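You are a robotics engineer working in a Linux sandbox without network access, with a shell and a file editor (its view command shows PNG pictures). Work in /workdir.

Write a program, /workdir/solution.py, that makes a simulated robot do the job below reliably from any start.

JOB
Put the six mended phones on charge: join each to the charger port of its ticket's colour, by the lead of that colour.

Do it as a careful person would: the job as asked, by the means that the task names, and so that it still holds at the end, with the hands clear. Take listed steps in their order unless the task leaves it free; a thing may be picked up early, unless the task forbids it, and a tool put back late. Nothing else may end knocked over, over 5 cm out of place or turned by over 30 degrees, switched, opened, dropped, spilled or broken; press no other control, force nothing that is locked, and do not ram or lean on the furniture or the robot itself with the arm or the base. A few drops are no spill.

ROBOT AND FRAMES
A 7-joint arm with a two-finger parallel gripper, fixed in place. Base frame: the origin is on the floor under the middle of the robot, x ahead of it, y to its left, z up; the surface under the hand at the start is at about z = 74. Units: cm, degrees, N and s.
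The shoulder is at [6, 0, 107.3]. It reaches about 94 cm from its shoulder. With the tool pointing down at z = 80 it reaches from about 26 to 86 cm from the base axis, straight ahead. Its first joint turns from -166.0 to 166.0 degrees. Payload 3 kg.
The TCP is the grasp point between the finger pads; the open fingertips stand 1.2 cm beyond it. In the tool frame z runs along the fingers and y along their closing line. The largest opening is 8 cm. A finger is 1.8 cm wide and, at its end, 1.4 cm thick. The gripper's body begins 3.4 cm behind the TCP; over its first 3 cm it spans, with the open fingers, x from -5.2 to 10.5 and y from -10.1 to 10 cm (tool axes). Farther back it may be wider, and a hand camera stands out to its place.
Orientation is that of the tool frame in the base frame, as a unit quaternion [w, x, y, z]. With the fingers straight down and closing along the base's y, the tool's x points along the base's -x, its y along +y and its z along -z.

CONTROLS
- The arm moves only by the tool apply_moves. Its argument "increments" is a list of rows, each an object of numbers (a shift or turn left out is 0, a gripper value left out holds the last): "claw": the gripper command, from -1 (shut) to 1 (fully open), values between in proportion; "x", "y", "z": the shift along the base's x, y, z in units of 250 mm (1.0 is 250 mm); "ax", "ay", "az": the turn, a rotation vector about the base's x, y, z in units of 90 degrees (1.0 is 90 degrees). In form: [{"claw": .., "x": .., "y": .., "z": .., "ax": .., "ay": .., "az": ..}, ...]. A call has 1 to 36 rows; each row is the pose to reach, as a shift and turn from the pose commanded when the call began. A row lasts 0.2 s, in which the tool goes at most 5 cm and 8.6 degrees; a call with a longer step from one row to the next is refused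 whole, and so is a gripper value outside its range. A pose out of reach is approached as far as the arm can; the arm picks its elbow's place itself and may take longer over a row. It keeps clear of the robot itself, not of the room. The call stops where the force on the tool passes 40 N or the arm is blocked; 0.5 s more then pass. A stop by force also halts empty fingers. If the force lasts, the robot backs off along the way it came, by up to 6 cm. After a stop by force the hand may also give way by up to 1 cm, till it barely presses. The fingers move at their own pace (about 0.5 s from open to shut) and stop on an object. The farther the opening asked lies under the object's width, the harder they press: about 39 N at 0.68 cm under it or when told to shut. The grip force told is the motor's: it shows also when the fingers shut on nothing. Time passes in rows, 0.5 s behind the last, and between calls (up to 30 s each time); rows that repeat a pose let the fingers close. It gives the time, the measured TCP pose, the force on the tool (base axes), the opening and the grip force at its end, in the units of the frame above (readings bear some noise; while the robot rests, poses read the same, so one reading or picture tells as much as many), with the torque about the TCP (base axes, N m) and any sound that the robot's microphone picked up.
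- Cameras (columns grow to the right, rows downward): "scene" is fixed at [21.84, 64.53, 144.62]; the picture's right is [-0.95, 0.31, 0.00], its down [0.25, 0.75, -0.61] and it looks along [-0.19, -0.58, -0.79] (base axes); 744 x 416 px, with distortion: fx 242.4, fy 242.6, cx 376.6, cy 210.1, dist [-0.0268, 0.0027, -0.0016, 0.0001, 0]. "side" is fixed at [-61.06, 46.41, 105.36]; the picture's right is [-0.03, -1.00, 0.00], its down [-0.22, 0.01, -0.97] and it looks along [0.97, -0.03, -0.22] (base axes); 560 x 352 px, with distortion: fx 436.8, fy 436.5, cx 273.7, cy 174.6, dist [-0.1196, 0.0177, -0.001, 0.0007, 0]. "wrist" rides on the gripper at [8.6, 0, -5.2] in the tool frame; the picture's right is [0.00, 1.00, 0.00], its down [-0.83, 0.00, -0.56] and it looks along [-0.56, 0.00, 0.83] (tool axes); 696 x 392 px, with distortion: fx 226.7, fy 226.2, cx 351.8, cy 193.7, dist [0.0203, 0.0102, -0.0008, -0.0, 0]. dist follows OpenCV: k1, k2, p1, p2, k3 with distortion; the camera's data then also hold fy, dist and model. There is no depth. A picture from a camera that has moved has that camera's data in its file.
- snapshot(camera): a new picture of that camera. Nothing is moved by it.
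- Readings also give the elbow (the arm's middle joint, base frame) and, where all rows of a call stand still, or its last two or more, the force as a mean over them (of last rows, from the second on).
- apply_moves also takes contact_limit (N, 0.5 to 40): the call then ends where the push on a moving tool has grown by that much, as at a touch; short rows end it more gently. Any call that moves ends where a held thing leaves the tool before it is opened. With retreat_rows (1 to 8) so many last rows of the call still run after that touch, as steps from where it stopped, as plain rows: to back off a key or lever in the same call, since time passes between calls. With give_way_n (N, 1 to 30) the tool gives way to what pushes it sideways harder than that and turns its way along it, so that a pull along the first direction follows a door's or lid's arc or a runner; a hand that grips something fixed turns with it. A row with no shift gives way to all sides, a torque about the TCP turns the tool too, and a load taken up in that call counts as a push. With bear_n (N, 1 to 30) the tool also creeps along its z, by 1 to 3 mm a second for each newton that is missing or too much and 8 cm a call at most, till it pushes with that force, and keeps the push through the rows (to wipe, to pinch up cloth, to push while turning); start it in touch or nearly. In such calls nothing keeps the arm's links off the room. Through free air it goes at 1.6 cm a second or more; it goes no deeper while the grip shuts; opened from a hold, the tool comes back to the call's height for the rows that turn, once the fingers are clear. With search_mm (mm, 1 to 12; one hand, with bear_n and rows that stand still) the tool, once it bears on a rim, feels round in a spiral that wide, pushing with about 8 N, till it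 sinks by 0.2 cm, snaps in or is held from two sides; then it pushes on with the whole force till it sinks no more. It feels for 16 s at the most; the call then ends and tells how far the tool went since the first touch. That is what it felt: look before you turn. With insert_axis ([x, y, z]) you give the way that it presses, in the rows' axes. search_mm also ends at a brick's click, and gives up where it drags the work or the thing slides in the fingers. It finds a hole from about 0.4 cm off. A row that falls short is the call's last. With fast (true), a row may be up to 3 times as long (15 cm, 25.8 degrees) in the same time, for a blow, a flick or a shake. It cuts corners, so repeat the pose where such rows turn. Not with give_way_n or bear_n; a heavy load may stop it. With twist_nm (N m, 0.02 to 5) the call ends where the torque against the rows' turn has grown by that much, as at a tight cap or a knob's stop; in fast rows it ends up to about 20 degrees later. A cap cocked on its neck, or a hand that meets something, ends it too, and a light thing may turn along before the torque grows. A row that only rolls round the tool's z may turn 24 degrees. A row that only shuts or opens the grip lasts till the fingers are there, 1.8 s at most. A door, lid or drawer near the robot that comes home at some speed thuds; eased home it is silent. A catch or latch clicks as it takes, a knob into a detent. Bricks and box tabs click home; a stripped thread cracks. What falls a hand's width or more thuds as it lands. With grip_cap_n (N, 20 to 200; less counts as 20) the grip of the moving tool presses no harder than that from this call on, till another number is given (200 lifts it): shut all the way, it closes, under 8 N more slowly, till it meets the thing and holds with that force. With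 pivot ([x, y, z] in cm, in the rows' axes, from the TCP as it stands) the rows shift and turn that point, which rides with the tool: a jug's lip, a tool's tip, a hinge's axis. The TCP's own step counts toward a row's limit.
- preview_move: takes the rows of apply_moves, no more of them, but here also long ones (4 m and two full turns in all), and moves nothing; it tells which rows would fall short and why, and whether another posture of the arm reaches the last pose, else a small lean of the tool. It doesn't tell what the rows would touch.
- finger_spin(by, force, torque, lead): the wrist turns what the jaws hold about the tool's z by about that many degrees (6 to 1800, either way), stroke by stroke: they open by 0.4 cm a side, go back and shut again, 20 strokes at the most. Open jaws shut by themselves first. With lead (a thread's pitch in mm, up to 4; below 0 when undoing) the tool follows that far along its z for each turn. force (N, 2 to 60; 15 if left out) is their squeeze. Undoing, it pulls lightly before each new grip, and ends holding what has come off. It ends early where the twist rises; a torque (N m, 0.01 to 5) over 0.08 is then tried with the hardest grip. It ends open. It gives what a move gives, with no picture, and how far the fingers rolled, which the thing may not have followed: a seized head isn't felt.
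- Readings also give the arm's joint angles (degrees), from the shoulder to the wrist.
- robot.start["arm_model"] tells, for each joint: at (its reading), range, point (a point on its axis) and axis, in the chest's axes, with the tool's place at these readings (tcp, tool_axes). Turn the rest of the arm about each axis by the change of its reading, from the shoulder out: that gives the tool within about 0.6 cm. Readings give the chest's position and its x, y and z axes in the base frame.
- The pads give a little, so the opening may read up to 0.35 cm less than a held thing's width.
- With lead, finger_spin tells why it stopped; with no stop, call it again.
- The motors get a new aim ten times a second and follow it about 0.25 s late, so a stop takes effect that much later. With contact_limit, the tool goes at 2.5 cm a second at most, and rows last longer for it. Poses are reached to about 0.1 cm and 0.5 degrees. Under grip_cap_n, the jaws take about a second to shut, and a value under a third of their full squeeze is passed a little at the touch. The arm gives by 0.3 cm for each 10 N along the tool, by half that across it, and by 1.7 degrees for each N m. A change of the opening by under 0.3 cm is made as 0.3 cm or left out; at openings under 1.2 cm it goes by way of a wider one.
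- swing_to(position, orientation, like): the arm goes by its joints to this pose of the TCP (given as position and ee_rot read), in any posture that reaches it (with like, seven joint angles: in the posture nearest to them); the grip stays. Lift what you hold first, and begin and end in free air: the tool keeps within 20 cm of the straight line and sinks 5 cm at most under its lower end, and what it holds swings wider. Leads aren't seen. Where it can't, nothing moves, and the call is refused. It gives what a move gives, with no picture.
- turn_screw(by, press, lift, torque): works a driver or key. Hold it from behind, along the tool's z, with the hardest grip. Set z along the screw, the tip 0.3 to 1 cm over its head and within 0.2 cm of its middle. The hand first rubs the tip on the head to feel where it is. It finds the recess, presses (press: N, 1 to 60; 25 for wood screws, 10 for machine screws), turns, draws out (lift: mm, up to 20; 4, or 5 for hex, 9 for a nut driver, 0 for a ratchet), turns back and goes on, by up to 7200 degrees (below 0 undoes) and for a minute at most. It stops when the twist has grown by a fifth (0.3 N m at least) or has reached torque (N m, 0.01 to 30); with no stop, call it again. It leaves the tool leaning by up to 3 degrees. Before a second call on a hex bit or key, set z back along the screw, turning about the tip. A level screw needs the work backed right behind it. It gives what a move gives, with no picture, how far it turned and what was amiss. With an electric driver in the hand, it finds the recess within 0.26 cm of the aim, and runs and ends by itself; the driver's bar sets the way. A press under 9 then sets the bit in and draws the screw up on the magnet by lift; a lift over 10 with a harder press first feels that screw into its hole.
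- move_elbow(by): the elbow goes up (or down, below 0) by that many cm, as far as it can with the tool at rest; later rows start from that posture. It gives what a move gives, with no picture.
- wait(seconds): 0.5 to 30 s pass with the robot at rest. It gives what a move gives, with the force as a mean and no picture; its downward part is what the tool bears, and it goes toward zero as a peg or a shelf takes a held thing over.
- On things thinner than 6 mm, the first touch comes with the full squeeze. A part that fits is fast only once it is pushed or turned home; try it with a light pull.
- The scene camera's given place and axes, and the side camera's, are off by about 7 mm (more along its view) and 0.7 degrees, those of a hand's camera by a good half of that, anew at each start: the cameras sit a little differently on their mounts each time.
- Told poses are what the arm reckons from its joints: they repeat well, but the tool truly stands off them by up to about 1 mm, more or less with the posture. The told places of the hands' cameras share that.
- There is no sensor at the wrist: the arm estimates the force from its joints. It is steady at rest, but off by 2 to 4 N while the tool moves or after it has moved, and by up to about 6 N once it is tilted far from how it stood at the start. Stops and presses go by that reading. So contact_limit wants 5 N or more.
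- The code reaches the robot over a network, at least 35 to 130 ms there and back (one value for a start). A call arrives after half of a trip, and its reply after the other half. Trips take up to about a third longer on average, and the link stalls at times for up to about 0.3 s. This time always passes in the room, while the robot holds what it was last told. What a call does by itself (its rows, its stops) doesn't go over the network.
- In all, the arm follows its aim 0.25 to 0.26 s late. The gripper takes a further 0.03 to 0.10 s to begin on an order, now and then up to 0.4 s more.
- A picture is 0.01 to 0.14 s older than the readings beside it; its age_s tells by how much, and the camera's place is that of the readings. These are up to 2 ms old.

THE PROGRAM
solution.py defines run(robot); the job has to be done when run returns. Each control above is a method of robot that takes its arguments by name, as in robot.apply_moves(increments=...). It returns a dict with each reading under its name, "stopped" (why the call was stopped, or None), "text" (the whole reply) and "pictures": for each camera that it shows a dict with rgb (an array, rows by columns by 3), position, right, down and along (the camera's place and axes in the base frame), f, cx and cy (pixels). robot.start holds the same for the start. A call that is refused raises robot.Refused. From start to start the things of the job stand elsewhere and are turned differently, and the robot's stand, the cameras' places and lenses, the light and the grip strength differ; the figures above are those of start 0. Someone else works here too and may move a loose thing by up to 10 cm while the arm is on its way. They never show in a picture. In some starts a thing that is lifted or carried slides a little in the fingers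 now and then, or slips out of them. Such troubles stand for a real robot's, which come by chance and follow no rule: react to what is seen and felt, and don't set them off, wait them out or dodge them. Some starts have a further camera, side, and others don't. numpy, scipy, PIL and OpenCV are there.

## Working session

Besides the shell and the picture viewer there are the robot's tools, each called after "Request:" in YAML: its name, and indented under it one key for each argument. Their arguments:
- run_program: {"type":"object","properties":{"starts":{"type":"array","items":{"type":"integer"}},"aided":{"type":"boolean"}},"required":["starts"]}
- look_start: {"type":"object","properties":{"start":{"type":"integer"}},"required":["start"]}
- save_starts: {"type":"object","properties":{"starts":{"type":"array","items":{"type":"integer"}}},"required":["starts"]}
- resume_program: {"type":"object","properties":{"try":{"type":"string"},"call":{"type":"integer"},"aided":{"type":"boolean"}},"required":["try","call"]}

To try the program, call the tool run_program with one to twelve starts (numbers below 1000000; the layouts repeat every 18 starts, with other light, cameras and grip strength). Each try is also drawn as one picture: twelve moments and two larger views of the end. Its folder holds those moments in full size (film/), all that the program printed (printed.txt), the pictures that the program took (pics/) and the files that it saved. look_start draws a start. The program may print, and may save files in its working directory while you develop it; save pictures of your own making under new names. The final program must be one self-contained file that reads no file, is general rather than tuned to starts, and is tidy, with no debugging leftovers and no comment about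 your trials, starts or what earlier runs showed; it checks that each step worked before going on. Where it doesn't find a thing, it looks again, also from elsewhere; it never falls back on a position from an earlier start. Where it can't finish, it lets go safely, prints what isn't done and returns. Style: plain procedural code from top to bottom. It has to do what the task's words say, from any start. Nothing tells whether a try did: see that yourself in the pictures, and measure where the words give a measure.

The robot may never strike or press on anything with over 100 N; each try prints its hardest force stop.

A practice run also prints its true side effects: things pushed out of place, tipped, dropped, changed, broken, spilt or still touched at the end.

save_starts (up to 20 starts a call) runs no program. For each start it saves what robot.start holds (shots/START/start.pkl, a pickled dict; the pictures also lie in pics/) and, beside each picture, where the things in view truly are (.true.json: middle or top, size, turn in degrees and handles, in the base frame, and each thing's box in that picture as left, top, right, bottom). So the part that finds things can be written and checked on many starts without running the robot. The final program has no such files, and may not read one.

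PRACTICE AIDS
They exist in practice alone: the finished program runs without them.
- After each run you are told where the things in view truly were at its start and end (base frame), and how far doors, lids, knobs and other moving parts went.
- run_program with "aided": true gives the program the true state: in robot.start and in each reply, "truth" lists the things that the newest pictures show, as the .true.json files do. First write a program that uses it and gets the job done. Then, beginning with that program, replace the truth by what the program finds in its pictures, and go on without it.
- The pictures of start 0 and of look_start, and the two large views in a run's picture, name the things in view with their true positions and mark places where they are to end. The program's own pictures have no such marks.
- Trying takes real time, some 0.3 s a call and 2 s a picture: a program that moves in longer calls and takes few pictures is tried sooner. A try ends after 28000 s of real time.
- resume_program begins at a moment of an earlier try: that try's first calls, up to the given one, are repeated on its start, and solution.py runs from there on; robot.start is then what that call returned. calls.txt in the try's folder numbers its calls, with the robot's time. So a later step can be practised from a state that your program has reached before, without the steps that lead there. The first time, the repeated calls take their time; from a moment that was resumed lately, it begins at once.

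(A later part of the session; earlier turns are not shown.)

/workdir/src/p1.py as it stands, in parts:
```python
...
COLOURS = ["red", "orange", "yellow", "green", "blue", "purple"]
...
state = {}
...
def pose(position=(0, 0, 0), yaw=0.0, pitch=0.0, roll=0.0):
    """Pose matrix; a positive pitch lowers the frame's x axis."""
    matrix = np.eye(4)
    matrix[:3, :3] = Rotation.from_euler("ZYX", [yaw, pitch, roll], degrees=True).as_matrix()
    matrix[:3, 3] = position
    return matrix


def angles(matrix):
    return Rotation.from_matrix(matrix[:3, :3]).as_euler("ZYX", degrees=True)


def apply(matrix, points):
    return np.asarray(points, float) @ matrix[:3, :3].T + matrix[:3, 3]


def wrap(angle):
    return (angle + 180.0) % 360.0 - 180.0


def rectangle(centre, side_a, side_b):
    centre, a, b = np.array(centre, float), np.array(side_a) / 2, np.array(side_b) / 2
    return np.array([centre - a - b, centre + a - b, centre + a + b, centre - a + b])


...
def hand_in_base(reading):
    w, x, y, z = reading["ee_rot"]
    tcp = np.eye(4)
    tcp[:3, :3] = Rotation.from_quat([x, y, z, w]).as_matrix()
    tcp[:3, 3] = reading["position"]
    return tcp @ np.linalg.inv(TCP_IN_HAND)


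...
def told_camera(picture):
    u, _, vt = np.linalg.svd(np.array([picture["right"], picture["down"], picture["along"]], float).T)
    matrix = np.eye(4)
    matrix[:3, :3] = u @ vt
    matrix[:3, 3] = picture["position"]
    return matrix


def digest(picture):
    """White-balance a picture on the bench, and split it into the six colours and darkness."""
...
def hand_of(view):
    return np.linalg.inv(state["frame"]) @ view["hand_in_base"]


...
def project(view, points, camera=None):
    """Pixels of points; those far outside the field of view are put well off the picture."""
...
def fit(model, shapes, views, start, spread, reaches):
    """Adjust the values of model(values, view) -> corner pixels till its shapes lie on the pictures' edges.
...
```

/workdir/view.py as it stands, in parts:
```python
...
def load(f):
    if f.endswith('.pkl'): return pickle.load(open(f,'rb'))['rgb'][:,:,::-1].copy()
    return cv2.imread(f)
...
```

```bash
cd /workdir && cat src/p2.py src/dev1.py && cat view.py lib0.py && ls runs
```

```text
# ---------------------------------------------------------------- charger and phones

def port_y(index):
    return (index - 2.5) * PORT_PITCH


def label_corners(index):
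    """The corners of a port's two colour labels, the one on top and the one over the socket."""
    top, front = TOP_LABEL, FRONT_LABEL
    return np.vstack([
        rectangle([top["x"], port_y(index), top["z"]], [top["length"], 0, 0], [0, top["width"], 0]),
        rectangle([0, port_y(index), front["z"]], [0, 0, front["height"]], [0, front["width"], 0])])


def ticket_corners(x, y, yaw):
    """The corners of the ticket of a phone whose socket is at x, y."""
    corners = rectangle([TICKET["x"], 0, TICKET["z"]], [TICKET["length"], 0, 0], [0, TICKET["width"], 0])
    return apply(pose([x, y, 0], yaw), corners)


def pad_corners(opening):
    """The outer edge and the tip edge of each black finger pad, in the hand frame."""
    inner, outer = opening / 2 + 0.15, opening / 2 + PAD_THICK
    return np.array([[PAD_BACK, side * y, z] for side in (1, -1) for y, z in ((outer, 1.5), (outer, 0), (inner, 0))])


def find_charger(view):
    """Look for six labels of different colours in a row on a dark box; give its pose and their colours."""
    blobs = []
    for colour in range(len(COLOURS)):
        mask = cv2.morphologyEx((view["label"] == colour).astype(np.uint8), cv2.MORPH_CLOSE, np.ones((3, 3)))
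        _, _, stats, middles = cv2.connectedComponentsWithStats(mask)
        blobs += [(colour, stat[4], *on_plane(view, middle, TOP_LABEL["z"])[0])
                  for stat, middle in zip(stats[1:], middles[1:]) if stat[4] >= 15]
    blobs = np.array(blobs).reshape(-1, 5)
    robot_place = np.linalg.inv(state["frame"])[:3, 3]
    best, best_size = None, 0.0
    for right, left in itertools.permutations(blobs[:, 2:], 2):
        if not 0.85 < np.linalg.norm(left - right) / (5 * PORT_PITCH) < 1.15:
            continue
        middle = (left + right) / 2
        charger = pose([middle[0], middle[1], 0], np.degrees(np.arctan2(right[0] - left[0], left[1] - right[1])))
        charger = charger @ pose([-TOP_LABEL["x"], 0, 0])
        gaps = np.linalg.norm(np.linspace(right, left, 6)[:, None] - blobs[:, 2:], axis=2)
        row = blobs[gaps.argmin(1)]
        if (middle - robot_place) @ charger[:3, 0] < 0 or gaps.min(1).max() > 1.0 or len(set(row[:, 0])) < 6:
            continue
        lid = apply(charger, grid(np.array([4.2, 4.8]), np.linspace(-8, 8, 17), TOP_LABEL["z"]))
        if np.median(sample(view["grey"], project(view, lid), 1.0)) < 0.5 and row[:, 1].sum() > best_size:
            best, best_size = (charger, row[:, 0].astype(int).tolist()), row[:, 1].sum()
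    return best


def find_tickets(views):
    """The rough place along the rack of the ticket of each colour."""
    xs, ys = np.arange(0.0, 9.0, 0.1), np.arange(-45.0, 45.0, 0.1)
    box = (round(TICKET["width"] * 10), round(TICKET["length"] * 10))
    pixels = [project(view, grid(xs, ys, TICKET["z"])) for view in views]
    tickets = {}
    for colour in range(len(COLOURS)):
        cover = np.max([cv2.blur(sample(view["label"] == colour, at), box, borderType=cv2.BORDER_CONSTANT)
                        for view, at in zip(views, pixels)], 0) * (np.abs(ys) > 4 * PORT_PITCH)
        i, j = np.unravel_index(cover.argmax(), cover.shape)
        if cover[i, j] > 0.22:
            tickets[colour] = [xs[i] - TICKET["x"], ys[j], 0.0]
    return tickets


def calibrate(views, tickets):
    """Fit the camera's mount, the work frame and the phones to the labels, tickets and finger pads."""
    ports, phones = state["ports"], sorted(tickets)
    labels = np.vstack([label_corners(index) for index in range(6)])
    channels = list(np.repeat(ports, 2)) + phones
    shapes = [(np.arange(4) + 4 * i, channel, True) for i, channel in enumerate(channels)]
    shapes += [(np.arange(3) + 4 * len(channels) + 3 * i, DARK, False) for i in range(2)]

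    def model(values, view):
        mount = state["mount"] @ pose(values[:3], *values[3:6])
        rack = np.vstack([labels] + [ticket_corners(*phone) for phone in values[10:].reshape(-1, 3)])
        return np.vstack([project(view, apply(pose(values[6:9], values[9]), rack), hand_of(view) @ mount),
                          project(view, pad_corners(view["opening"]), mount)])

    start = np.concatenate([np.zeros(10)] + [tickets[colour] for colour in phones])
    spread = [0.4] * 3 + [0.6] * 3 + [1.0] * 3 + [2.0] + [0.5, 0.5, 1.0] * len(phones)
    values, support = fit(model, shapes, views, start, spread, [9, 7, 5, 3, 2, 2])
    state["mount"] = state["mount"] @ pose(values[:3], *values[3:6])
    state["frame"] = state["frame"] @ pose(values[6:9], values[9])
    state["phones"] = dict(zip(phones, values[10:].reshape(-1, 3)))
    return support


def search_for_charger():
    """Turn the hand's camera about, from the start's place and then from higher up, till it shows the charger."""
    here = hand()[:3, 3]
    bearing = np.degrees(np.arctan2(here[1], here[0]))
    for height, turn in itertools.product([26.0, 36.0], [-15, -50, 20, 55, -85]):
        place = here * min(1.0, 44.0 / np.hypot(here[0], here[1]))
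        move(pose([place[0], place[1], height], bearing + turn), opening=8.0)
        found = find_charger(look())
        if found:
            return found
    return None


def survey_rack():
    """Find the charger and the phones and set the work frame on them."""
    found = search_for_charger()
    if not found:
        return False
    state["frame"] = state["frame"] @ found[0]
    move(pose([-7, 0, 16], 0, 12))
    views = [look()]
    found = find_charger(views[0]) or (np.eye(4), found[1])
    state["frame"] = state["frame"] @ found[0]
    state["ports"] = found[1]
    for place, yaw, pitch in [([-8, -22, 14], 0, 5), ([-9, -6, 9], 25, 0), ([-9, 6, 9], -25, 0), ([-8, 22, 14], 0, 5)]:
        move(pose(place, yaw, pitch), rest=2)
        views.append(look())
    support = calibrate(views, find_tickets(views))
    print('support', support.round(2))
    state['calviews'] = views
    return True


import pickle,time
LOG=[]
_look=look
def look():
    rb=state['robot']; r=rb.snapshot(camera='wrist'); picture=r['pictures']['wrist']
    view = digest(picture)
    view["hand_in_base"] = told_camera(picture) @ np.linalg.inv(state["told_mount"])
    view["opening"] = state["reading"]["grip_width"]
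    LOG.append(dict(picture=picture,reading={k:v for k,v in state['reading'].items() if k!='pictures'},aim=state['aim_in_base']))
    return view
def run(robot):
    state.update(robot=robot, reading=robot.start, frame=pose([0, 0, BENCH_Z]), aim_in_base=hand_in_base(robot.start))
    state["told_mount"] = np.linalg.inv(hand_in_base(robot.start)) @ told_camera(robot.start["pictures"]["wrist"])
    state["mount"] = state["told_mount"]
    t=time.time()
    print(survey_rack(), time.time()-t)
    d=np.linalg.inv(state['told_mount'])@state['mount']
    print('told',state['told_mount'][:3,3].round(2),'mount',state['mount'][:3,3].round(2),angles(d).round(2))
    print('frame',state['frame'][:3,3].round(2),angles(state['frame']).round(2),state['ports'])
    print({k:v.round(2).tolist() for k,v in state['phones'].items()})
    for y in (24,0,-24):
        ok=move(pose([-7,y,17],0,20)); look(); print(ok,hand()[:3,3].round(2),state['reading']['joint angles'])
    for y,x,z,yaw in ((-32.2,-4,4,0),(-23.6,-4,4,0),(-15,-4,4,0),(-4,-4,4,0),(0,-3,7,50),(0,-3,7,-50),(4,-4,4,0),(15,-4,4,0),(23.6,-4,4,0),(32.2,-4,4,0)):
        ok=move(pose([x,y,z],yaw),rest=2); look(); print(ok,hand()[:3,3].round(2),state['reading']['joint angles'])
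    move(pose([-15,0,10]))
    move(pose([-15,0,10]),opening=2.0,rest=4); look()
    pickle.dump({k:state[k] for k in ('frame','mount','told_mount','ports','phones')},open('state.pkl','wb'))
    pickle.dump(LOG,open('log.pkl','wb'))
import sys,pickle,cv2,numpy as np
def load(f):
    if f.endswith('.pkl'): return pickle.load(open(f,'rb'))['rgb'][:,:,::-1].copy()
    return cv2.imread(f)
if __name__=='__main__':
    out=sys.argv[1]; sc=float(sys.argv[2]); nc=int(sys.argv[3]); fs=sys.argv[4:]
    crop=None
    if fs[0].startswith('c='): crop=[int(v) for v in fs[0][2:].split(',')]; fs=fs[1:]
    ims=[]
    for f in fs:
        im=load(f)
        if crop: im=im[crop[1]:crop[3],crop[0]:crop[2]]
        im=cv2.resize(im,None,fx=sc,fy=sc,interpolation=cv2.INTER_CUBIC)
        if ims: im=cv2.resize(im,ims[0].shape[1::-1])
        cv2.putText(im,'/'.join(f.split('/')[1:])[:-4],(3,14),0,0.5,(255,0,255),1)
        ims.append(im)
    while len(ims)%nc: ims.append(ims[0]*0)
    cv2.imwrite(out,np.vstack([np.hstack(ims[i:i+nc]) for i in range(0,len(ims),nc)]))
import numpy as np, cv2, json, pickle
from scipy.spatial.transform import Rotation as Rot
def camof(p):
    R=np.array([p['right'],p['down'],p['along']],float)
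    u,s,vt=np.linalg.svd(R); R=u@vt
    K=np.array([[p['f'],0,p['cx']],[0,p.get('fy',p['f']),p['cy']],[0,0,1.]])
    return dict(R=R,t=np.array(p['position'],float),K=K,d=np.array(p.get('dist',[0]*5),float))
def rays(c,uv):
    n=cv2.undistortPoints(np.array(uv,float).reshape(-1,1,2),c['K'],c['d']).reshape(-1,2)
    return np.c_[n,np.ones(len(n))]@c['R']
def onz(c,uv,z):
    r=rays(c,uv); return c['t']+r*((z-c['t'][2])/r[:,2])[:,None]
def proj(c,P):
    q=(np.array(P,float).reshape(-1,3)-c['t'])@c['R'].T
    return cv2.projectPoints(q,np.zeros(3),np.zeros(3),c['K'],c['d'])[0].reshape(-1,2)
def tri(cs,uvs):
    A=np.zeros((3,3));b=np.zeros(3)
    for c,uv in zip(cs,uvs):
        r=rays(c,[uv])[0]; r/=np.linalg.norm(r); M=np.eye(3)-np.outer(r,r); A+=M; b+=M@c['t']
    return np.linalg.solve(A,b)
002_start0
003_start0
004_start0
005_start0
005_start10
005_start12
005_start14
005_start15
005_start8
```

```bash
cd /workdir && ls runs/005_start0 runs/005_start0/pics | head -80; cat runs/005_start0/printed.txt; cat runs/005_start12/printed.txt
```

```text
runs/005_start0:
calls.txt
film
film.png
log.pkl
pics
printed.txt
solution.py
state.pkl

runs/005_start0/pics:
000_scene.json
000_scene.png
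000_side.json
000_side.png
000_wrist.json
000_wrist.png
002_wrist.json
002_wrist.png
005_wrist.json
005_wrist.png
007_wrist.json
007_wrist.png
009_wrist.json
009_wrist.png
012_wrist.json
012_wrist.png
014_wrist.json
014_wrist.png
017_wrist.json
017_wrist.png
019_wrist.json
019_wrist.png
021_wrist.json
021_wrist.png
024_wrist.json
024_wrist.png
026_wrist.json
026_wrist.png
028_wrist.json
028_wrist.png
031_wrist.json
031_wrist.png
033_wrist.json
033_wrist.png
035_wrist.json
035_wrist.png
039_wrist.json
039_wrist.png
041_wrist.json
041_wrist.png
043_wrist.json
043_wrist.png
046_wrist.json
046_wrist.png
048_wrist.json
048_wrist.png
052_wrist.json
052_wrist.png
support [0.8  0.81 0.75 0.81 0.85]
True 13.369311571121216
told [-8.65 -0.06  6.51] mount [-8.   -0.01  6.03] [-0.43 -0.29  0.05]
frame [36.39 57.63 73.55] [44.97  0.    0.  ] [5, 4, 3, 2, 1, 0]
{0: [0.01, 23.69, -0.02], 1: [0.07, -23.75, -0.2], 2: [-0.08, 32.45, -0.1], 3: [-0.0, 15.02, -0.24], 4: [-0.05, -32.43, -0.02], 5: [0.06, -15.08, -0.03]}
True [-7.02 24.04 17.02] [73.8, 49.5, 9.5, 64.9, 4.4, 82.2, 35.1]
True [-6.98 -0.07 16.96] [59.0, 27.9, 3.8, 100.6, 4.5, 70.7, 15.6]
True [ -7.02 -24.03  16.95] [43.8, 23.5, -3.6, 107.5, -0.1, 69.0, -4.4]
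True [ -3.99 -32.21   3.99] [37.2, 34.5, -4.5, 115.9, 5.2, 29.8, -16.1]
True [ -4.01 -23.64   4.01] [44.6, 33.0, -3.7, 118.8, 4.2, 28.3, -7.3]
True [ -3.99 -15.     4.04] [52.2, 32.9, -2.8, 118.8, 3.2, 28.3, 1.9]
True [-4.05 -4.    3.99] [62.9, 35.0, -3.1, 114.8, 3.5, 30.2, 12.3]
True [-2.98 -0.01  6.99] [55.5, 34.3, 7.6, 110.4, -7.3, 35.9, -27.2]
True [-3.   -0.04  7.01] [74.4, 34.6, -11.6, 110.3, 11.1, 36.2, 60.9]
True [-3.94  4.    4.02] [67.2, 38.2, -0.5, 108.5, 0.7, 33.4, 21.2]
True [-4.   14.99  4.  ] [76.3, 44.7, -0.9, 96.0, 1.1, 39.4, 29.7]
True [-4.02 23.58  4.  ] [81.5, 52.4, -0.2, 81.2, 0.4, 46.4, 36.1]
True [-4.04 32.18  3.99] [86.2, 65.0, 0.4, 57.6, -0.3, 57.5, 41.5]
support [0.79 0.77 0.77 0.77 0.75]
True 11.567361831665039
told [-8.61 -0.01  6.47] mount [-8.24 -0.01  6.1 ] [ 0.32 -0.27 -0.16]
frame [ 5.653e+01 -2.000e-02  7.360e+01] [0.03 0.   0.  ] [5, 4, 3, 2, 1, 0]
{0: [0.05, 23.75, -0.03], 1: [0.04, -23.72, -0.17], 2: [-0.09, 32.43, 0.08], 3: [0.01, 15.11, -0.26], 4: [-0.1, -32.43, -0.0], 5: [0.01, -15.08, 0.08]}
True [-7.02 24.02 16.95] [39.9, 14.2, -14.4, 122.4, 13.5, 62.7, 16.9]
True [-7.060e+00 -1.000e-02  1.699e+01] [25.0, 6.3, -25.2, 133.6, 3.0, 60.6, -2.7]
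True [ -7.08 -24.04  17.03] [10.1, 17.0, -37.3, 122.7, 1.4, 61.5, -28.6]
True [ -4.08 -32.13   3.98] [-10.3, 33.7, -22.7, 121.6, 26.1, 29.5, -52.8]
True [ -4.05 -23.6    3.99] [-0.5, 29.0, -23.3, 130.7, 27.4, 24.8, -46.4]
True [ -4.04 -15.01   3.98] [8.2, 25.3, -22.2, 137.2, 26.7, 21.1, -37.2]
True [-4.08 -3.97  4.01] [19.9, 22.7, -20.6, 141.6, 25.2, 18.6, -23.3]
True [-3.04  0.01  6.97] [15.2, 17.3, -13.6, 141.6, 10.4, 22.0, -57.5]
True [-3.   -0.03  7.01] [36.8, 20.5, -32.8, 140.7, 27.9, 24.2, 29.8]
True [-4.02  3.99  4.02] [26.7, 22.2, -18.1, 141.8, 22.1, 18.1, -11.0]
True [-4.1  15.02  4.  ] [39.4, 24.4, -18.2, 137.8, 21.7, 20.2, 2.4]
True [-4.03 23.63  3.98] [46.5, 27.7, -17.1, 131.3, 20.0, 23.3, 12.9]
True [-4.03 32.22  3.94] [52.1, 32.3, -16.1, 122.3, 18.4, 27.6, 22.2]
```

View /workdir/start0/pics/000_scene.png

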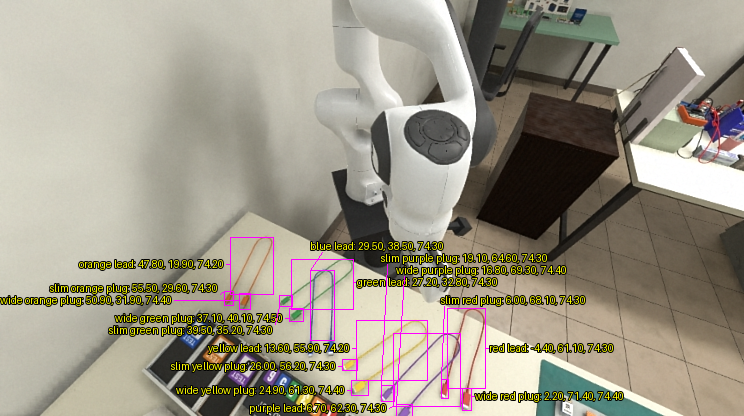

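```bash
cd /workdir && P=runs/005_start0/pics; python view.py v/a.png 1 2 $P/005_wrist.png $P/007_wrist.png $P/009_wrist.png $P/019_wrist.png $P/031_wrist.png $P/048_wrist.png
```

```text
(no output)
```

View /workdir/v/a.png

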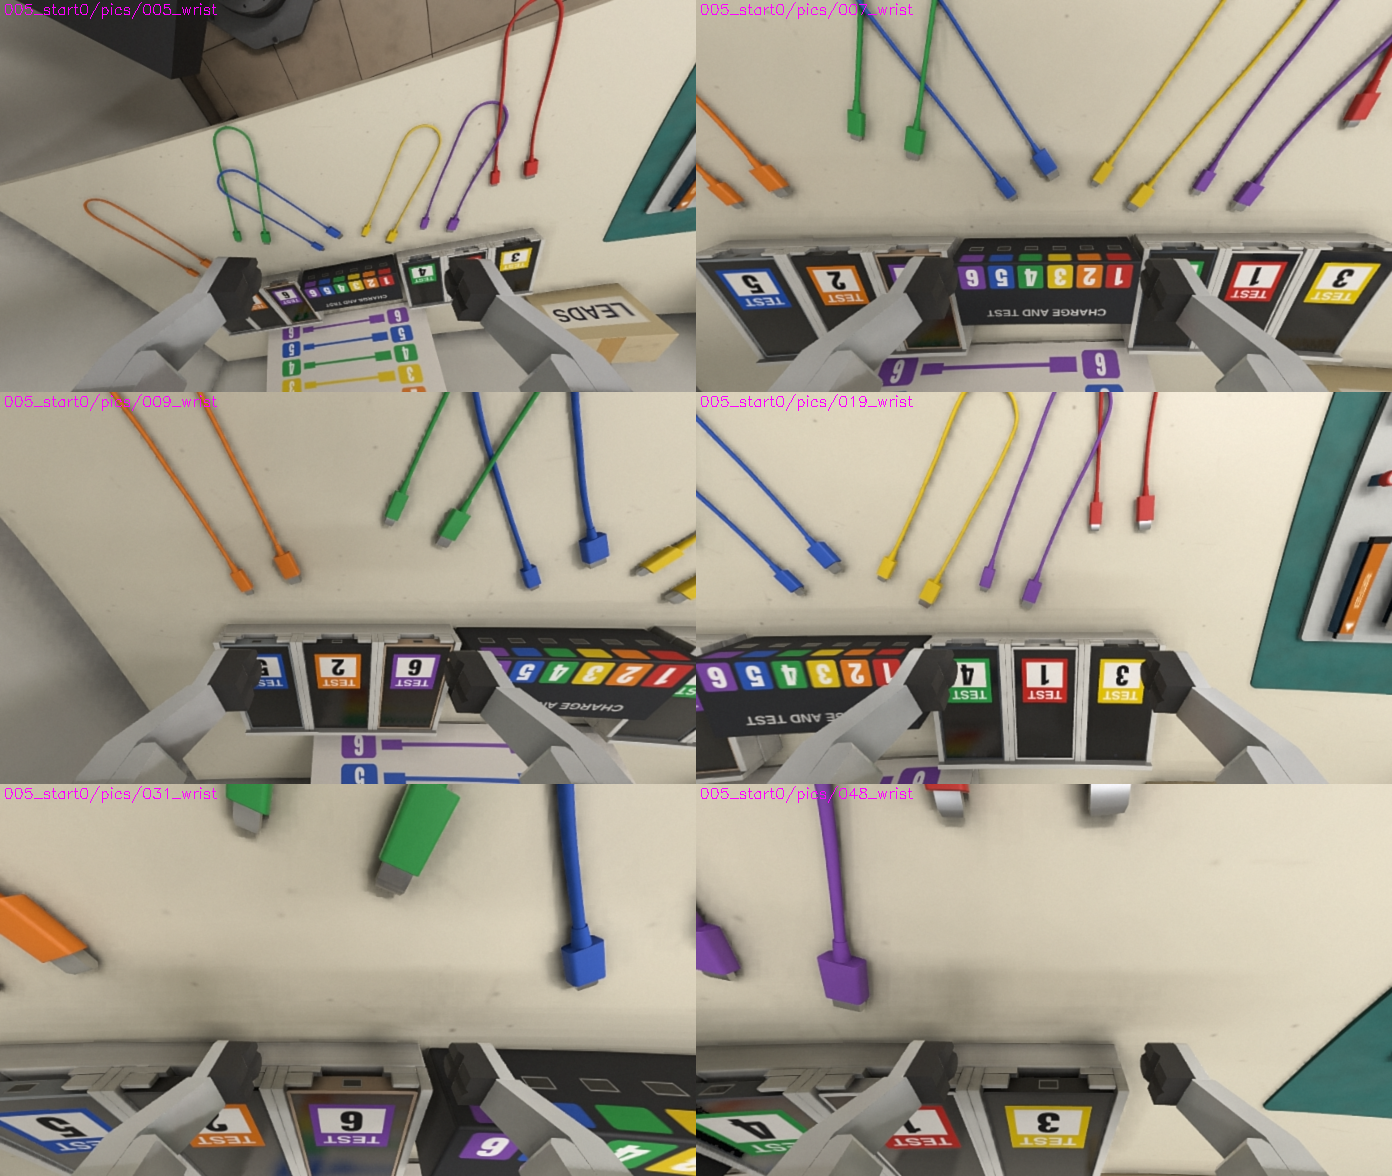

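```bash
cd /workdir && python - <<'E'
import json,glob
for s in (0,8,10,12,14,15):
    fs=glob.glob(f'shots/{s}/**/*.true.json',recursive=True)
    seen={}
    for f in fs:
        d=json.load(open(f))
        for t in (d if isinstance(d,list) else d.get('things',d)):
            seen[t['name']]=t
    if s==0: print(json.dumps(list(seen.values())[:3]))
    print(s,{k:(v.get('middle') or v.get('top')) for k,v in seen.items() if 'plug' in k})
E
```

```text
[{"name": "yellow lead", "centre": [13.6, 55.9, 74.2], "corners": [[23.0, 60.8, 74.4], [5.2, 56.0, 74.2], [5.9, 52.2, 74.2], [24.4, 55.8, 74.3]], "top_z": 74.4, "box": [356, 320, 427, 380]}, {"name": "wide yellow plug", "centre": [24.9, 61.3, 74.4], "size": [1.6, 0.8, 4.3], "yaw": -77.0, "tilt": 90, "foot_top_z": [74.0, 74.8], "box": [351, 380, 368, 395]}, {"name": "slim yellow plug", "centre": [26.0, 56.2, 74.3], "size": [1.2, 0.7, 3.8], "yaw": -77.0, "tilt": 90, "foot_top_z": [74.0, 74.7], "box": [342, 359, 357, 370]}]
0 {'wide yellow plug': None, 'slim yellow plug': None, 'wide red plug': None, 'slim red plug': None, 'wide green plug': None, 'slim green plug': None, 'wide purple plug': None, 'slim purple plug': None, 'wide orange plug': None, 'slim orange plug': None}
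8 {'wide yellow plug': None, 'slim yellow plug': None, 'wide red plug': None, 'slim red plug': None, 'wide green plug': None, 'slim green plug': None, 'wide purple plug': None, 'slim purple plug': None, 'wide orange plug': None, 'slim orange plug': None}
10 {'wide yellow plug': None, 'slim yellow plug': None, 'wide red plug': None, 'slim red plug': None, 'wide green plug': None, 'slim green plug': None, 'wide purple plug': None, 'slim purple plug': None, 'wide orange plug': None, 'slim orange plug': None}
12 {'wide yellow plug': None, 'slim yellow plug': None, 'wide red plug': None, 'slim red plug': None, 'wide green plug': None, 'slim green plug': None, 'wide purple plug': None, 'slim purple plug': None, 'wide orange plug': None, 'slim orange plug': None}
14 {'wide yellow plug': None, 'slim yellow plug': None, 'wide red plug': None, 'slim red plug': None, 'wide green plug': None, 'slim green plug': None, 'wide purple plug': None, 'slim purple plug': None, 'wide orange plug': None, 'slim orange plug': None}
15 {'wide yellow plug': None, 'slim yellow plug': None, 'wide red plug': None, 'slim red plug': None, 'wide green plug': None, 'slim green plug': None, 'wide purple plug': None, 'slim purple plug': None, 'wide orange plug': None, 'slim orange plug': None}
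```

```bash
cd /workdir && cat > dl.py <<'E'
import json,glob,pickle,sys,time
for f in ('p1','p2','p3','p4','p5'):
    try: exec(open(f'/workdir/src/{f}.py').read(),globals())
    except FileNotFoundError: pass
def truth(s):
    seen={}
    for f in glob.glob(f'/workdir/shots/{s}/**/*.true.json',recursive=True):
        d=json.load(open(f))
        for t in (d if isinstance(d,list) else d.get('things',d)): seen[t['name']]=t
    return seen
def load(run):
    st=pickle.load(open(f'/workdir/runs/{run}/state.pkl','rb')); state.update(st)
    L=pickle.load(open(f'/workdir/runs/{run}/log.pkl','rb')); V=[]
    for e in L:
        v=digest(e['picture']); v['hand_in_base']=told_camera(e['picture'])@np.linalg.inv(state['told_mount']); v['opening']=e['reading']['grip_width']; v['rgb']=e['picture']['rgb']; v['reading']=e['reading']; v['aim']=e['aim']
        V.append(v)
    return V
E
python - <<'E'
exec(open('dl.py').read())
for s in range(18):
    t=truth(s); print(s,sorted(set(tuple(v['foot_top_z']) for k,v in t.items() if 'plug' in k)))
for s in (0,8,10,12,14,15):
    V=load(f'005_start{s}')
    M=np.array([np.linalg.inv(hand_in_base(v['reading']))@v['hand_in_base'] for v in V])
    A=np.array([np.linalg.inv(v['aim'])@v['hand_in_base'] for v in V[:-3]])
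    print(s,len(V),M[:,:3,3].mean(0).round(3),M[:,:3,3].std(0).round(3),np.array([angles(m) for m in M]).mean(0).round(2),np.array([angles(m) for m in M]).std(0).round(2),'| aim',A[:,:3,3].mean(0).round(3),A[:,:3,3].std(0).round(3))
E
```

```text
0 [(74.0, 74.7), (74.0, 74.8), (74.0, 75.0)]
1 [(74.0, 74.7), (74.0, 74.8)]
2 [(74.0, 74.7), (74.0, 74.8)]
3 [(74.0, 74.7), (74.0, 74.8)]
4 [(74.0, 74.7), (74.0, 74.8)]
5 [(74.0, 74.7), (74.0, 74.8)]
6 [(74.0, 74.7), (74.0, 74.8)]
7 [(74.0, 74.7), (74.0, 74.8)]
8 [(74.0, 74.7), (74.0, 74.8)]
9 [(74.0, 74.7), (74.0, 74.8), (74.0, 75.0)]
10 [(74.0, 74.7), (74.0, 74.8)]
11 [(74.0, 74.7), (74.0, 74.8)]
12 [(74.0, 74.7), (74.0, 74.8), (74.0, 74.9)]
13 [(74.0, 74.7), (74.0, 74.8)]
14 [(74.0, 74.7), (74.0, 74.8)]
15 [(74.0, 74.7), (74.0, 74.8), (74.0, 74.9)]
16 [(74.0, 74.7), (74.0, 74.8)]
17 [(74.0, 74.7), (74.0, 74.8), (74.0, 74.9)]
0 21 [-0.029  0.036 -0.007] [0.022 0.024 0.016] [ 0.01 -0.09  0.05] [0.05 0.06 0.02] | aim [-0.031  0.026 -0.019] [0.031 0.028 0.036]
8 22 [-0.026  0.03   0.009] [0.016 0.025 0.017] [0.01 0.06 0.07] [0.05 0.04 0.05] | aim [-0.016  0.021  0.011] [0.041 0.024 0.04 ]
10 25 [-0.03  -0.024 -0.006] [0.025 0.02  0.014] [0.01 0.   0.13] [0.05 0.05 0.05] | aim [-0.015 -0.053 -0.01 ] [0.039 0.038 0.024]
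12 20 [-0.003 -0.017  0.004] [0.02  0.025 0.013] [ 0.02  0.   -0.01] [0.04 0.05 0.05] | aim [-0.043  0.002 -0.001] [0.033 0.022 0.022]
14 20 [ 0.019 -0.001 -0.024] [0.025 0.013 0.016] [-0.01  0.02 -0.02] [0.04 0.05 0.04] | aim [ 0.003 -0.02  -0.013] [0.059 0.031 0.026]
15 20 [-0.018 -0.054  0.004] [0.021 0.018 0.018] [ 0.01 -0.03 -0.11] [0.04 0.04 0.05] | aim [-0.029 -0.043  0.011] [0.038 0.032 0.023]
```

```bash
cd /workdir && cat > ba3.py <<'E'
exec(open('dl.py').read())
def box(l,w,h): return np.array(list(itertools.product([-l/2,l/2],[-w/2,w/2],[-h/2,h/2])))
names='tx tz tl tw fx fz fh fw kx kz kl kw pitch wl ww wh sl sw sh'.split()
d0=np.array([1.85,5.0,3.1,2.7,0,4.05,1.08,2.4,4.34,3.1,5.7,5.05,3.1,2.4,1.6,.8,2.2,1.2,.7])
sp=np.array([1e-3,.5,.3,.3,.3,.5,.3,.3,1e-3,.5,.3,.3,.1,.2,.1,.1,.2,.1,.1])
for s in map(int,sys.argv[1:]):
    V=load(f'005_start{s}')[:-1]
    V=V[-18:]
    state['mount']=state['told_mount']; state['frame'][2,3]=74
    T=truth(s); Fi=np.linalg.inv(state['frame']); fy=angles(state['frame'])[0]
    plugs=[]
    for k,t in T.items():
        if 'plug' in k and t['foot_top_z'][1]<74.85:
            kind,c,_=k.split(); p=apply(Fi,t['centre']); yaw=t['yaw']+90-fy
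            yaw=wrap(yaw)
            if abs(yaw)>90: yaw=wrap(yaw+180)
            P=pose([p[0],p[1],0],yaw)@pose([-0.2,0,0])
            plugs.append((kind,COLOURS.index(c),P[0,3],P[1,3],yaw))
    ph={4:-32.35,1:-23.7,5:-15.05,3:15.05,0:23.7,2:32.35}; phones=sorted(ph)
    ch=list(np.repeat(state['ports'],2))+phones
    shapes=[(np.arange(4)+4*i,c,True) for i,c in enumerate(ch)]
    shapes+=[(np.arange(8)+4*len(ch)+8*i,p[1],True) for i,p in enumerate(plugs)]
    def model(v,view):
        mount=state['mount']@pose(v[:3],*v[3:6]); D=dict(zip(names,v[9:28]))
        key=v[6:].tobytes()
        if model.key!=key:
            pts=[]
            for i in range(6):
                y=(i-2.5)*D['pitch']
                pts+=[rectangle([D['tx'],y,D['tz']],[D['tl'],0,0],[0,D['tw'],0]),rectangle([D['fx'],y,D['fz']],[0,0,D['fh']],[0,D['fw'],0])]
            for x,y,yaw in v[28:46].reshape(-1,3): pts.append(apply(pose([x,y,0],yaw),rectangle([D['kx'],0,D['kz']],[D['kl'],0,0],[0,D['kw'],0])))
            pts=[apply(pose([v[6],v[7],0],v[8]),np.vstack(pts))]
            for p,(x,y,yaw) in zip(plugs,v[46:].reshape(-1,3)):
                k=p[0][0]; pts.append(apply(pose([x,y,0.4 if k=='w' else 0.35],yaw),box(D[k+'l'],D[k+'w'],D[k+'h'])))
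            model.key=key; model.pts=np.vstack(pts)
        return project(view,model.pts,hand_of(view)@mount)
    model.key=None
    start=np.concatenate([np.zeros(9),d0]+[[0,ph[c],0] for c in phones]+[p[2:] for p in plugs])
    spread=np.concatenate([[.5]*3,[.7]*3,[1,1,2],sp,[.5,.5,1]*6,[.5,.5,3]*len(plugs)])
    t=time.time()
    v,sup=fit(model,shapes,V,start,spread,[9,7,5,4,3,2,2,2])
    mount=state['mount']@pose(v[:3],*v[3:6])
    print(s,'t',round(time.time()-t),'mount',mount[:3,3].round(2),v[3:6].round(2),'frame',v[6:9].round(2),'sup',sup.round(1))
    print({k:round(x,2) for k,x in zip(names,v[9:28].tolist())})
    print('phones',v[28:46].reshape(-1,3).round(2).tolist())
    print('plug d',(v[46:]-start[46:]).reshape(-1,3).mean(0).round(2),(v[46:]-start[46:]).reshape(-1,3).std(0).round(2))
    pickle.dump(dict(mount=mount,v=v,frame=state['frame']@pose([v[6],v[7],0],v[8])),open(f'v/ba{s}.pkl','wb'))
E
(python ba3.py 0 8 10 > v/o1.txt &  python ba3.py 12 14 15 > v/o2.txt; wait); cat v/o1.txt v/o2.txt
```

```text
0 t 5 mount [-8.06 -0.03  6.28] [-0.44 -0.31 -0.05] frame [-0.01 -0.04 -0.01] sup [0.9 0.9 0.8 0.8 0.9 0.9 0.9 0.9 0.8 0.8 0.7 0.8 0.9 0.9 0.8 0.7 0.8 0.8]
{'tx': 1.85, 'tz': 4.81, 'tl': 3.14, 'tw': 2.68, 'fx': -0.03, 'fz': 3.98, 'fh': 1.1, 'fw': 2.42, 'kx': 4.34, 'kz': 3.09, 'kl': 5.73, 'kw': 5.04, 'pitch': 3.1, 'wl': 2.43, 'ww': 1.49, 'wh': 0.73, 'sl': 2.21, 'sw': 1.13, 'sh': 0.58}
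phones [[-0.19, 23.6, 0.03], [-0.15, -23.6, 0.03], [-0.19, 32.21, -0.06], [-0.17, 15.0, -0.03], [-0.14, -32.2, 0.01], [-0.16, -15.0, 0.09]]
plug d [ 0.24 -0.06  0.28] [0.07 0.1  0.26]
8 t 6 mount [-9.28  0.14  6.87] [-0.25 -0.05 -0.49] frame [ 0.01  0.   -0.1 ] sup [0.9 0.9 0.8 0.8 0.9 0.8 0.9 0.8 0.8 0.8 0.8 0.8 0.9 0.9 0.8 0.7 0.8 0.7]
{'tx': 1.85, 'tz': 4.81, 'tl': 3.17, 'tw': 2.7, 'fx': -0.01, 'fz': 3.97, 'fh': 1.11, 'fw': 2.44, 'kx': 4.34, 'kz': 3.08, 'kl': 5.79, 'kw': 5.07, 'pitch': 3.1, 'wl': 2.41, 'ww': 1.54, 'wh': 0.66, 'sl': 3.01, 'sw': 1.15, 'sh': 0.55}
phones [[-0.19, 23.59, 0.06], [-0.19, -23.58, -0.02], [-0.19, 32.23, -0.01], [-0.16, 14.99, 0.2], [-0.18, -32.18, 0.04], [-0.16, -14.98, 0.0]]
plug d [ 0.08 -0.03 -0.08] [0.11 0.06 0.3 ]
10 t 3 mount [-8.   -0.31  5.83] [ 0.07  0.11 -0.43] frame [ 0.01 -0.01 -0.04] sup [0.9 0.9 0.8 0.8 0.9 0.9 0.9 0.9 0.7 0.8 0.6 0.8 0.9 0.9 0.8 0.7 0.8 0.8]
{'tx': 1.85, 'tz': 4.79, 'tl': 3.19, 'tw': 2.72, 'fx': -0.04, 'fz': 3.97, 'fh': 1.12, 'fw': 2.44, 'kx': 4.34, 'kz': 3.07, 'kl': 5.82, 'kw': 5.08, 'pitch': 3.1, 'wl': 2.4, 'ww': 1.52, 'wh': 0.68, 'sl': 2.19, 'sw': 1.15, 'sh': 0.55}
phones [[-0.18, 23.59, -0.03], [-0.17, -23.61, -0.07], [-0.18, 32.17, 0.11], [-0.17, 15.01, -0.1], [-0.19, -32.19, -0.21], [-0.18, -15.0, -0.09]]
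plug d [ 0.34  0.01 -0.22] [0.08 0.09 0.35]
12 t 5 mount [-8.22  0.01  6.35] [ 0.32 -0.31 -0.19] frame [ 0.04  0.01 -0.02] sup [0.9 0.9 0.8 0.8 0.9 0.9 0.9 0.9 0.7 0.8 0.7 0.8 0.9 0.9 0.8 0.7 0.8 0.8]
{'tx': 1.85, 'tz': 4.81, 'tl': 3.18, 'tw': 2.7, 'fx': -0.04, 'fz': 3.99, 'fh': 1.11, 'fw': 2.43, 'kx': 4.34, 'kz': 3.08, 'kl': 5.78, 'kw': 5.05, 'pitch': 3.1, 'wl': 2.42, 'ww': 1.49, 'wh': 0.72, 'sl': 2.2, 'sw': 1.15, 'sh': 0.54}
phones [[-0.17, 23.61, -0.06], [-0.16, -23.61, 0.04], [-0.17, 32.21, 0.03], [-0.16, 15.01, -0.07], [-0.16, -32.21, -0.03], [-0.17, -15.02, 0.22]]
plug d [ 0.32 -0.07 -0.01] [0.08 0.11 0.3 ]
14 t 5 mount [-8.43  0.1   6.32] [0.03 0.08 0.09] frame [-0.02  0.04  0.02] sup [0.9 0.9 0.8 0.8 0.9 0.9 0.9 0.9 0.8 0.8 0.7 0.8 0.9 0.9 0.8 0.7 0.8 0.8]
{'tx': 1.85, 'tz': 4.81, 'tl': 3.18, 'tw': 2.71, 'fx': -0.03, 'fz': 3.98, 'fh': 1.11, 'fw': 2.43, 'kx': 4.34, 'kz': 3.09, 'kl': 5.78, 'kw': 5.05, 'pitch': 3.1, 'wl': 2.42, 'ww': 1.5, 'wh': 0.7, 'sl': 2.22, 'sw': 1.16, 'sh': 0.54}
phones [[-0.19, 23.6, 0.08], [-0.19, -23.6, -0.03], [-0.19, 32.18, 0.05], [-0.18, 15.02, -0.03], [-0.2, -32.2, 0.01], [-0.17, -15.01, 0.04]]
plug d [ 0.3  -0.04 -0.11] [0.06 0.04 0.23]
15 t 4 mount [-8.91 -0.32  6.91] [-0.11 -0.36 -0.6 ] frame [ 0.12 -0.01  0.14] sup [0.8 0.8 0.7 0.7 0.8 0.8 0.8 0.8 0.8 0.8 0.6 0.7 0.8 0.8 0.7 0.7 0.8 0.8]
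{'tx': 1.85, 'tz': 4.82, 'tl': 3.24, 'tw': 2.73, 'fx': -0.06, 'fz': 4.29, 'fh': 1.71, 'fw': 2.43, 'kx': 4.34, 'kz': 3.1, 'kl': 5.87, 'kw': 5.07, 'pitch': 3.1, 'wl': 2.43, 'ww': 1.51, 'wh': 0.68, 'sl': 2.23, 'sw': 1.15, 'sh': 0.52}
phones [[-0.17, 23.59, -0.01], [-0.18, -23.58, -0.05], [-0.18, 32.2, -0.07], [-0.19, 15.01, -0.04], [-0.18, -32.18, -0.09], [-0.18, -15.0, -0.02]]
plug d [ 0.33 -0.1   0.02] [0.05 0.09 0.33]
```

```bash
cd /workdir && cat > rect.py <<'E'
exec(open('dl.py').read())
s=int(sys.argv[1])
V=load(f'005_start{s}')[:-1][-18:]
b=pickle.load(open(f'v/ba{s}.pkl','rb')); state['mount']=b['mount']; state['frame']=b['frame']
for i,v in enumerate(V): print(i,hand_of(v)[:3,3].round(1),angles(hand_of(v)).round())
def face(v,y0,x,w=2.2):
    ys=np.arange(-w,w,0.02)+y0; zs=np.arange(4.8,0.8,-0.02)
    Y,Z=np.meshgrid(ys,zs); P=np.stack([np.full_like(Y,x),Y,Z],-1)
    px=project(v,P).astype(np.float32)
    im=cv2.remap(v['rgb'],px[...,0],px[...,1],cv2.INTER_CUBIC)[:,:,::-1]
    im=(255*(im/255.)**0.6).astype(np.uint8).copy()
    for z in (2,3): im[int((4.8-z)/0.02),::6]=(255,0,255)
    im[::6,im.shape[1]//2]=(255,0,255)
    return im
rows=[[face(V[i],-1.55,0) for i in (0,2,3,11,12,13)],[face(V[i],-15,0) for i in (0,1,9,10,11,13)],[face(V[i],y,0) for i,y in ((8,-32.2),(9,-23.6),(10,-15),(15,15),(16,23.6),(17,32.2))],[face(V[i],y,0) for i,y in ((1,-32.2),(1,-23.6),(3,-15),(2,15),(4,23.6),(4,32.2))]]
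cv2.imwrite('v/a.png',np.vstack([np.hstack(r) for r in rows]))
E
python rect.py 0
```

```text
0 [-8.8  0.5 15.9] [-1. 12.  0.]
1 [ -9.5 -21.8  14. ] [-1.  5. -0.]
2 [-10.3  -5.8   9. ] [24. -0. -0.]
3 [-10.2   6.2   8.9] [-26.  -0.   0.]
4 [-9.  22.2 13.9] [-1.  5.  0.]
5 [-7.1 24.1 16.6] [-0. 20.  0.]
6 [-7.   0.  16.5] [-0. 20.  0.]
7 [ -7.  -23.9  16.5] [-0. 20.  0.]
8 [ -4.  -32.1   3.6] [ 0. -0.  0.]
9 [ -4.  -23.6   3.6] [ 0. -0.  0.]
10 [ -4.  -14.9   3.6] [ 0. -0.  0.]
11 [-4.1 -4.   3.6] [ 0. -0.  0.]
12 [-3.   0.1  6.5] [50. -0.  0.]
13 [-3.  -0.   6.5] [-50.  -0.  -0.]
14 [-4.   4.   3.5] [0. 0. 0.]
15 [-4.  15.1  3.6] [0. 0. 0.]
16 [-4.  23.7  3.6] [0. 0. 0.]
17 [-4.1 32.3  3.5] [0. 0. 0.]
```

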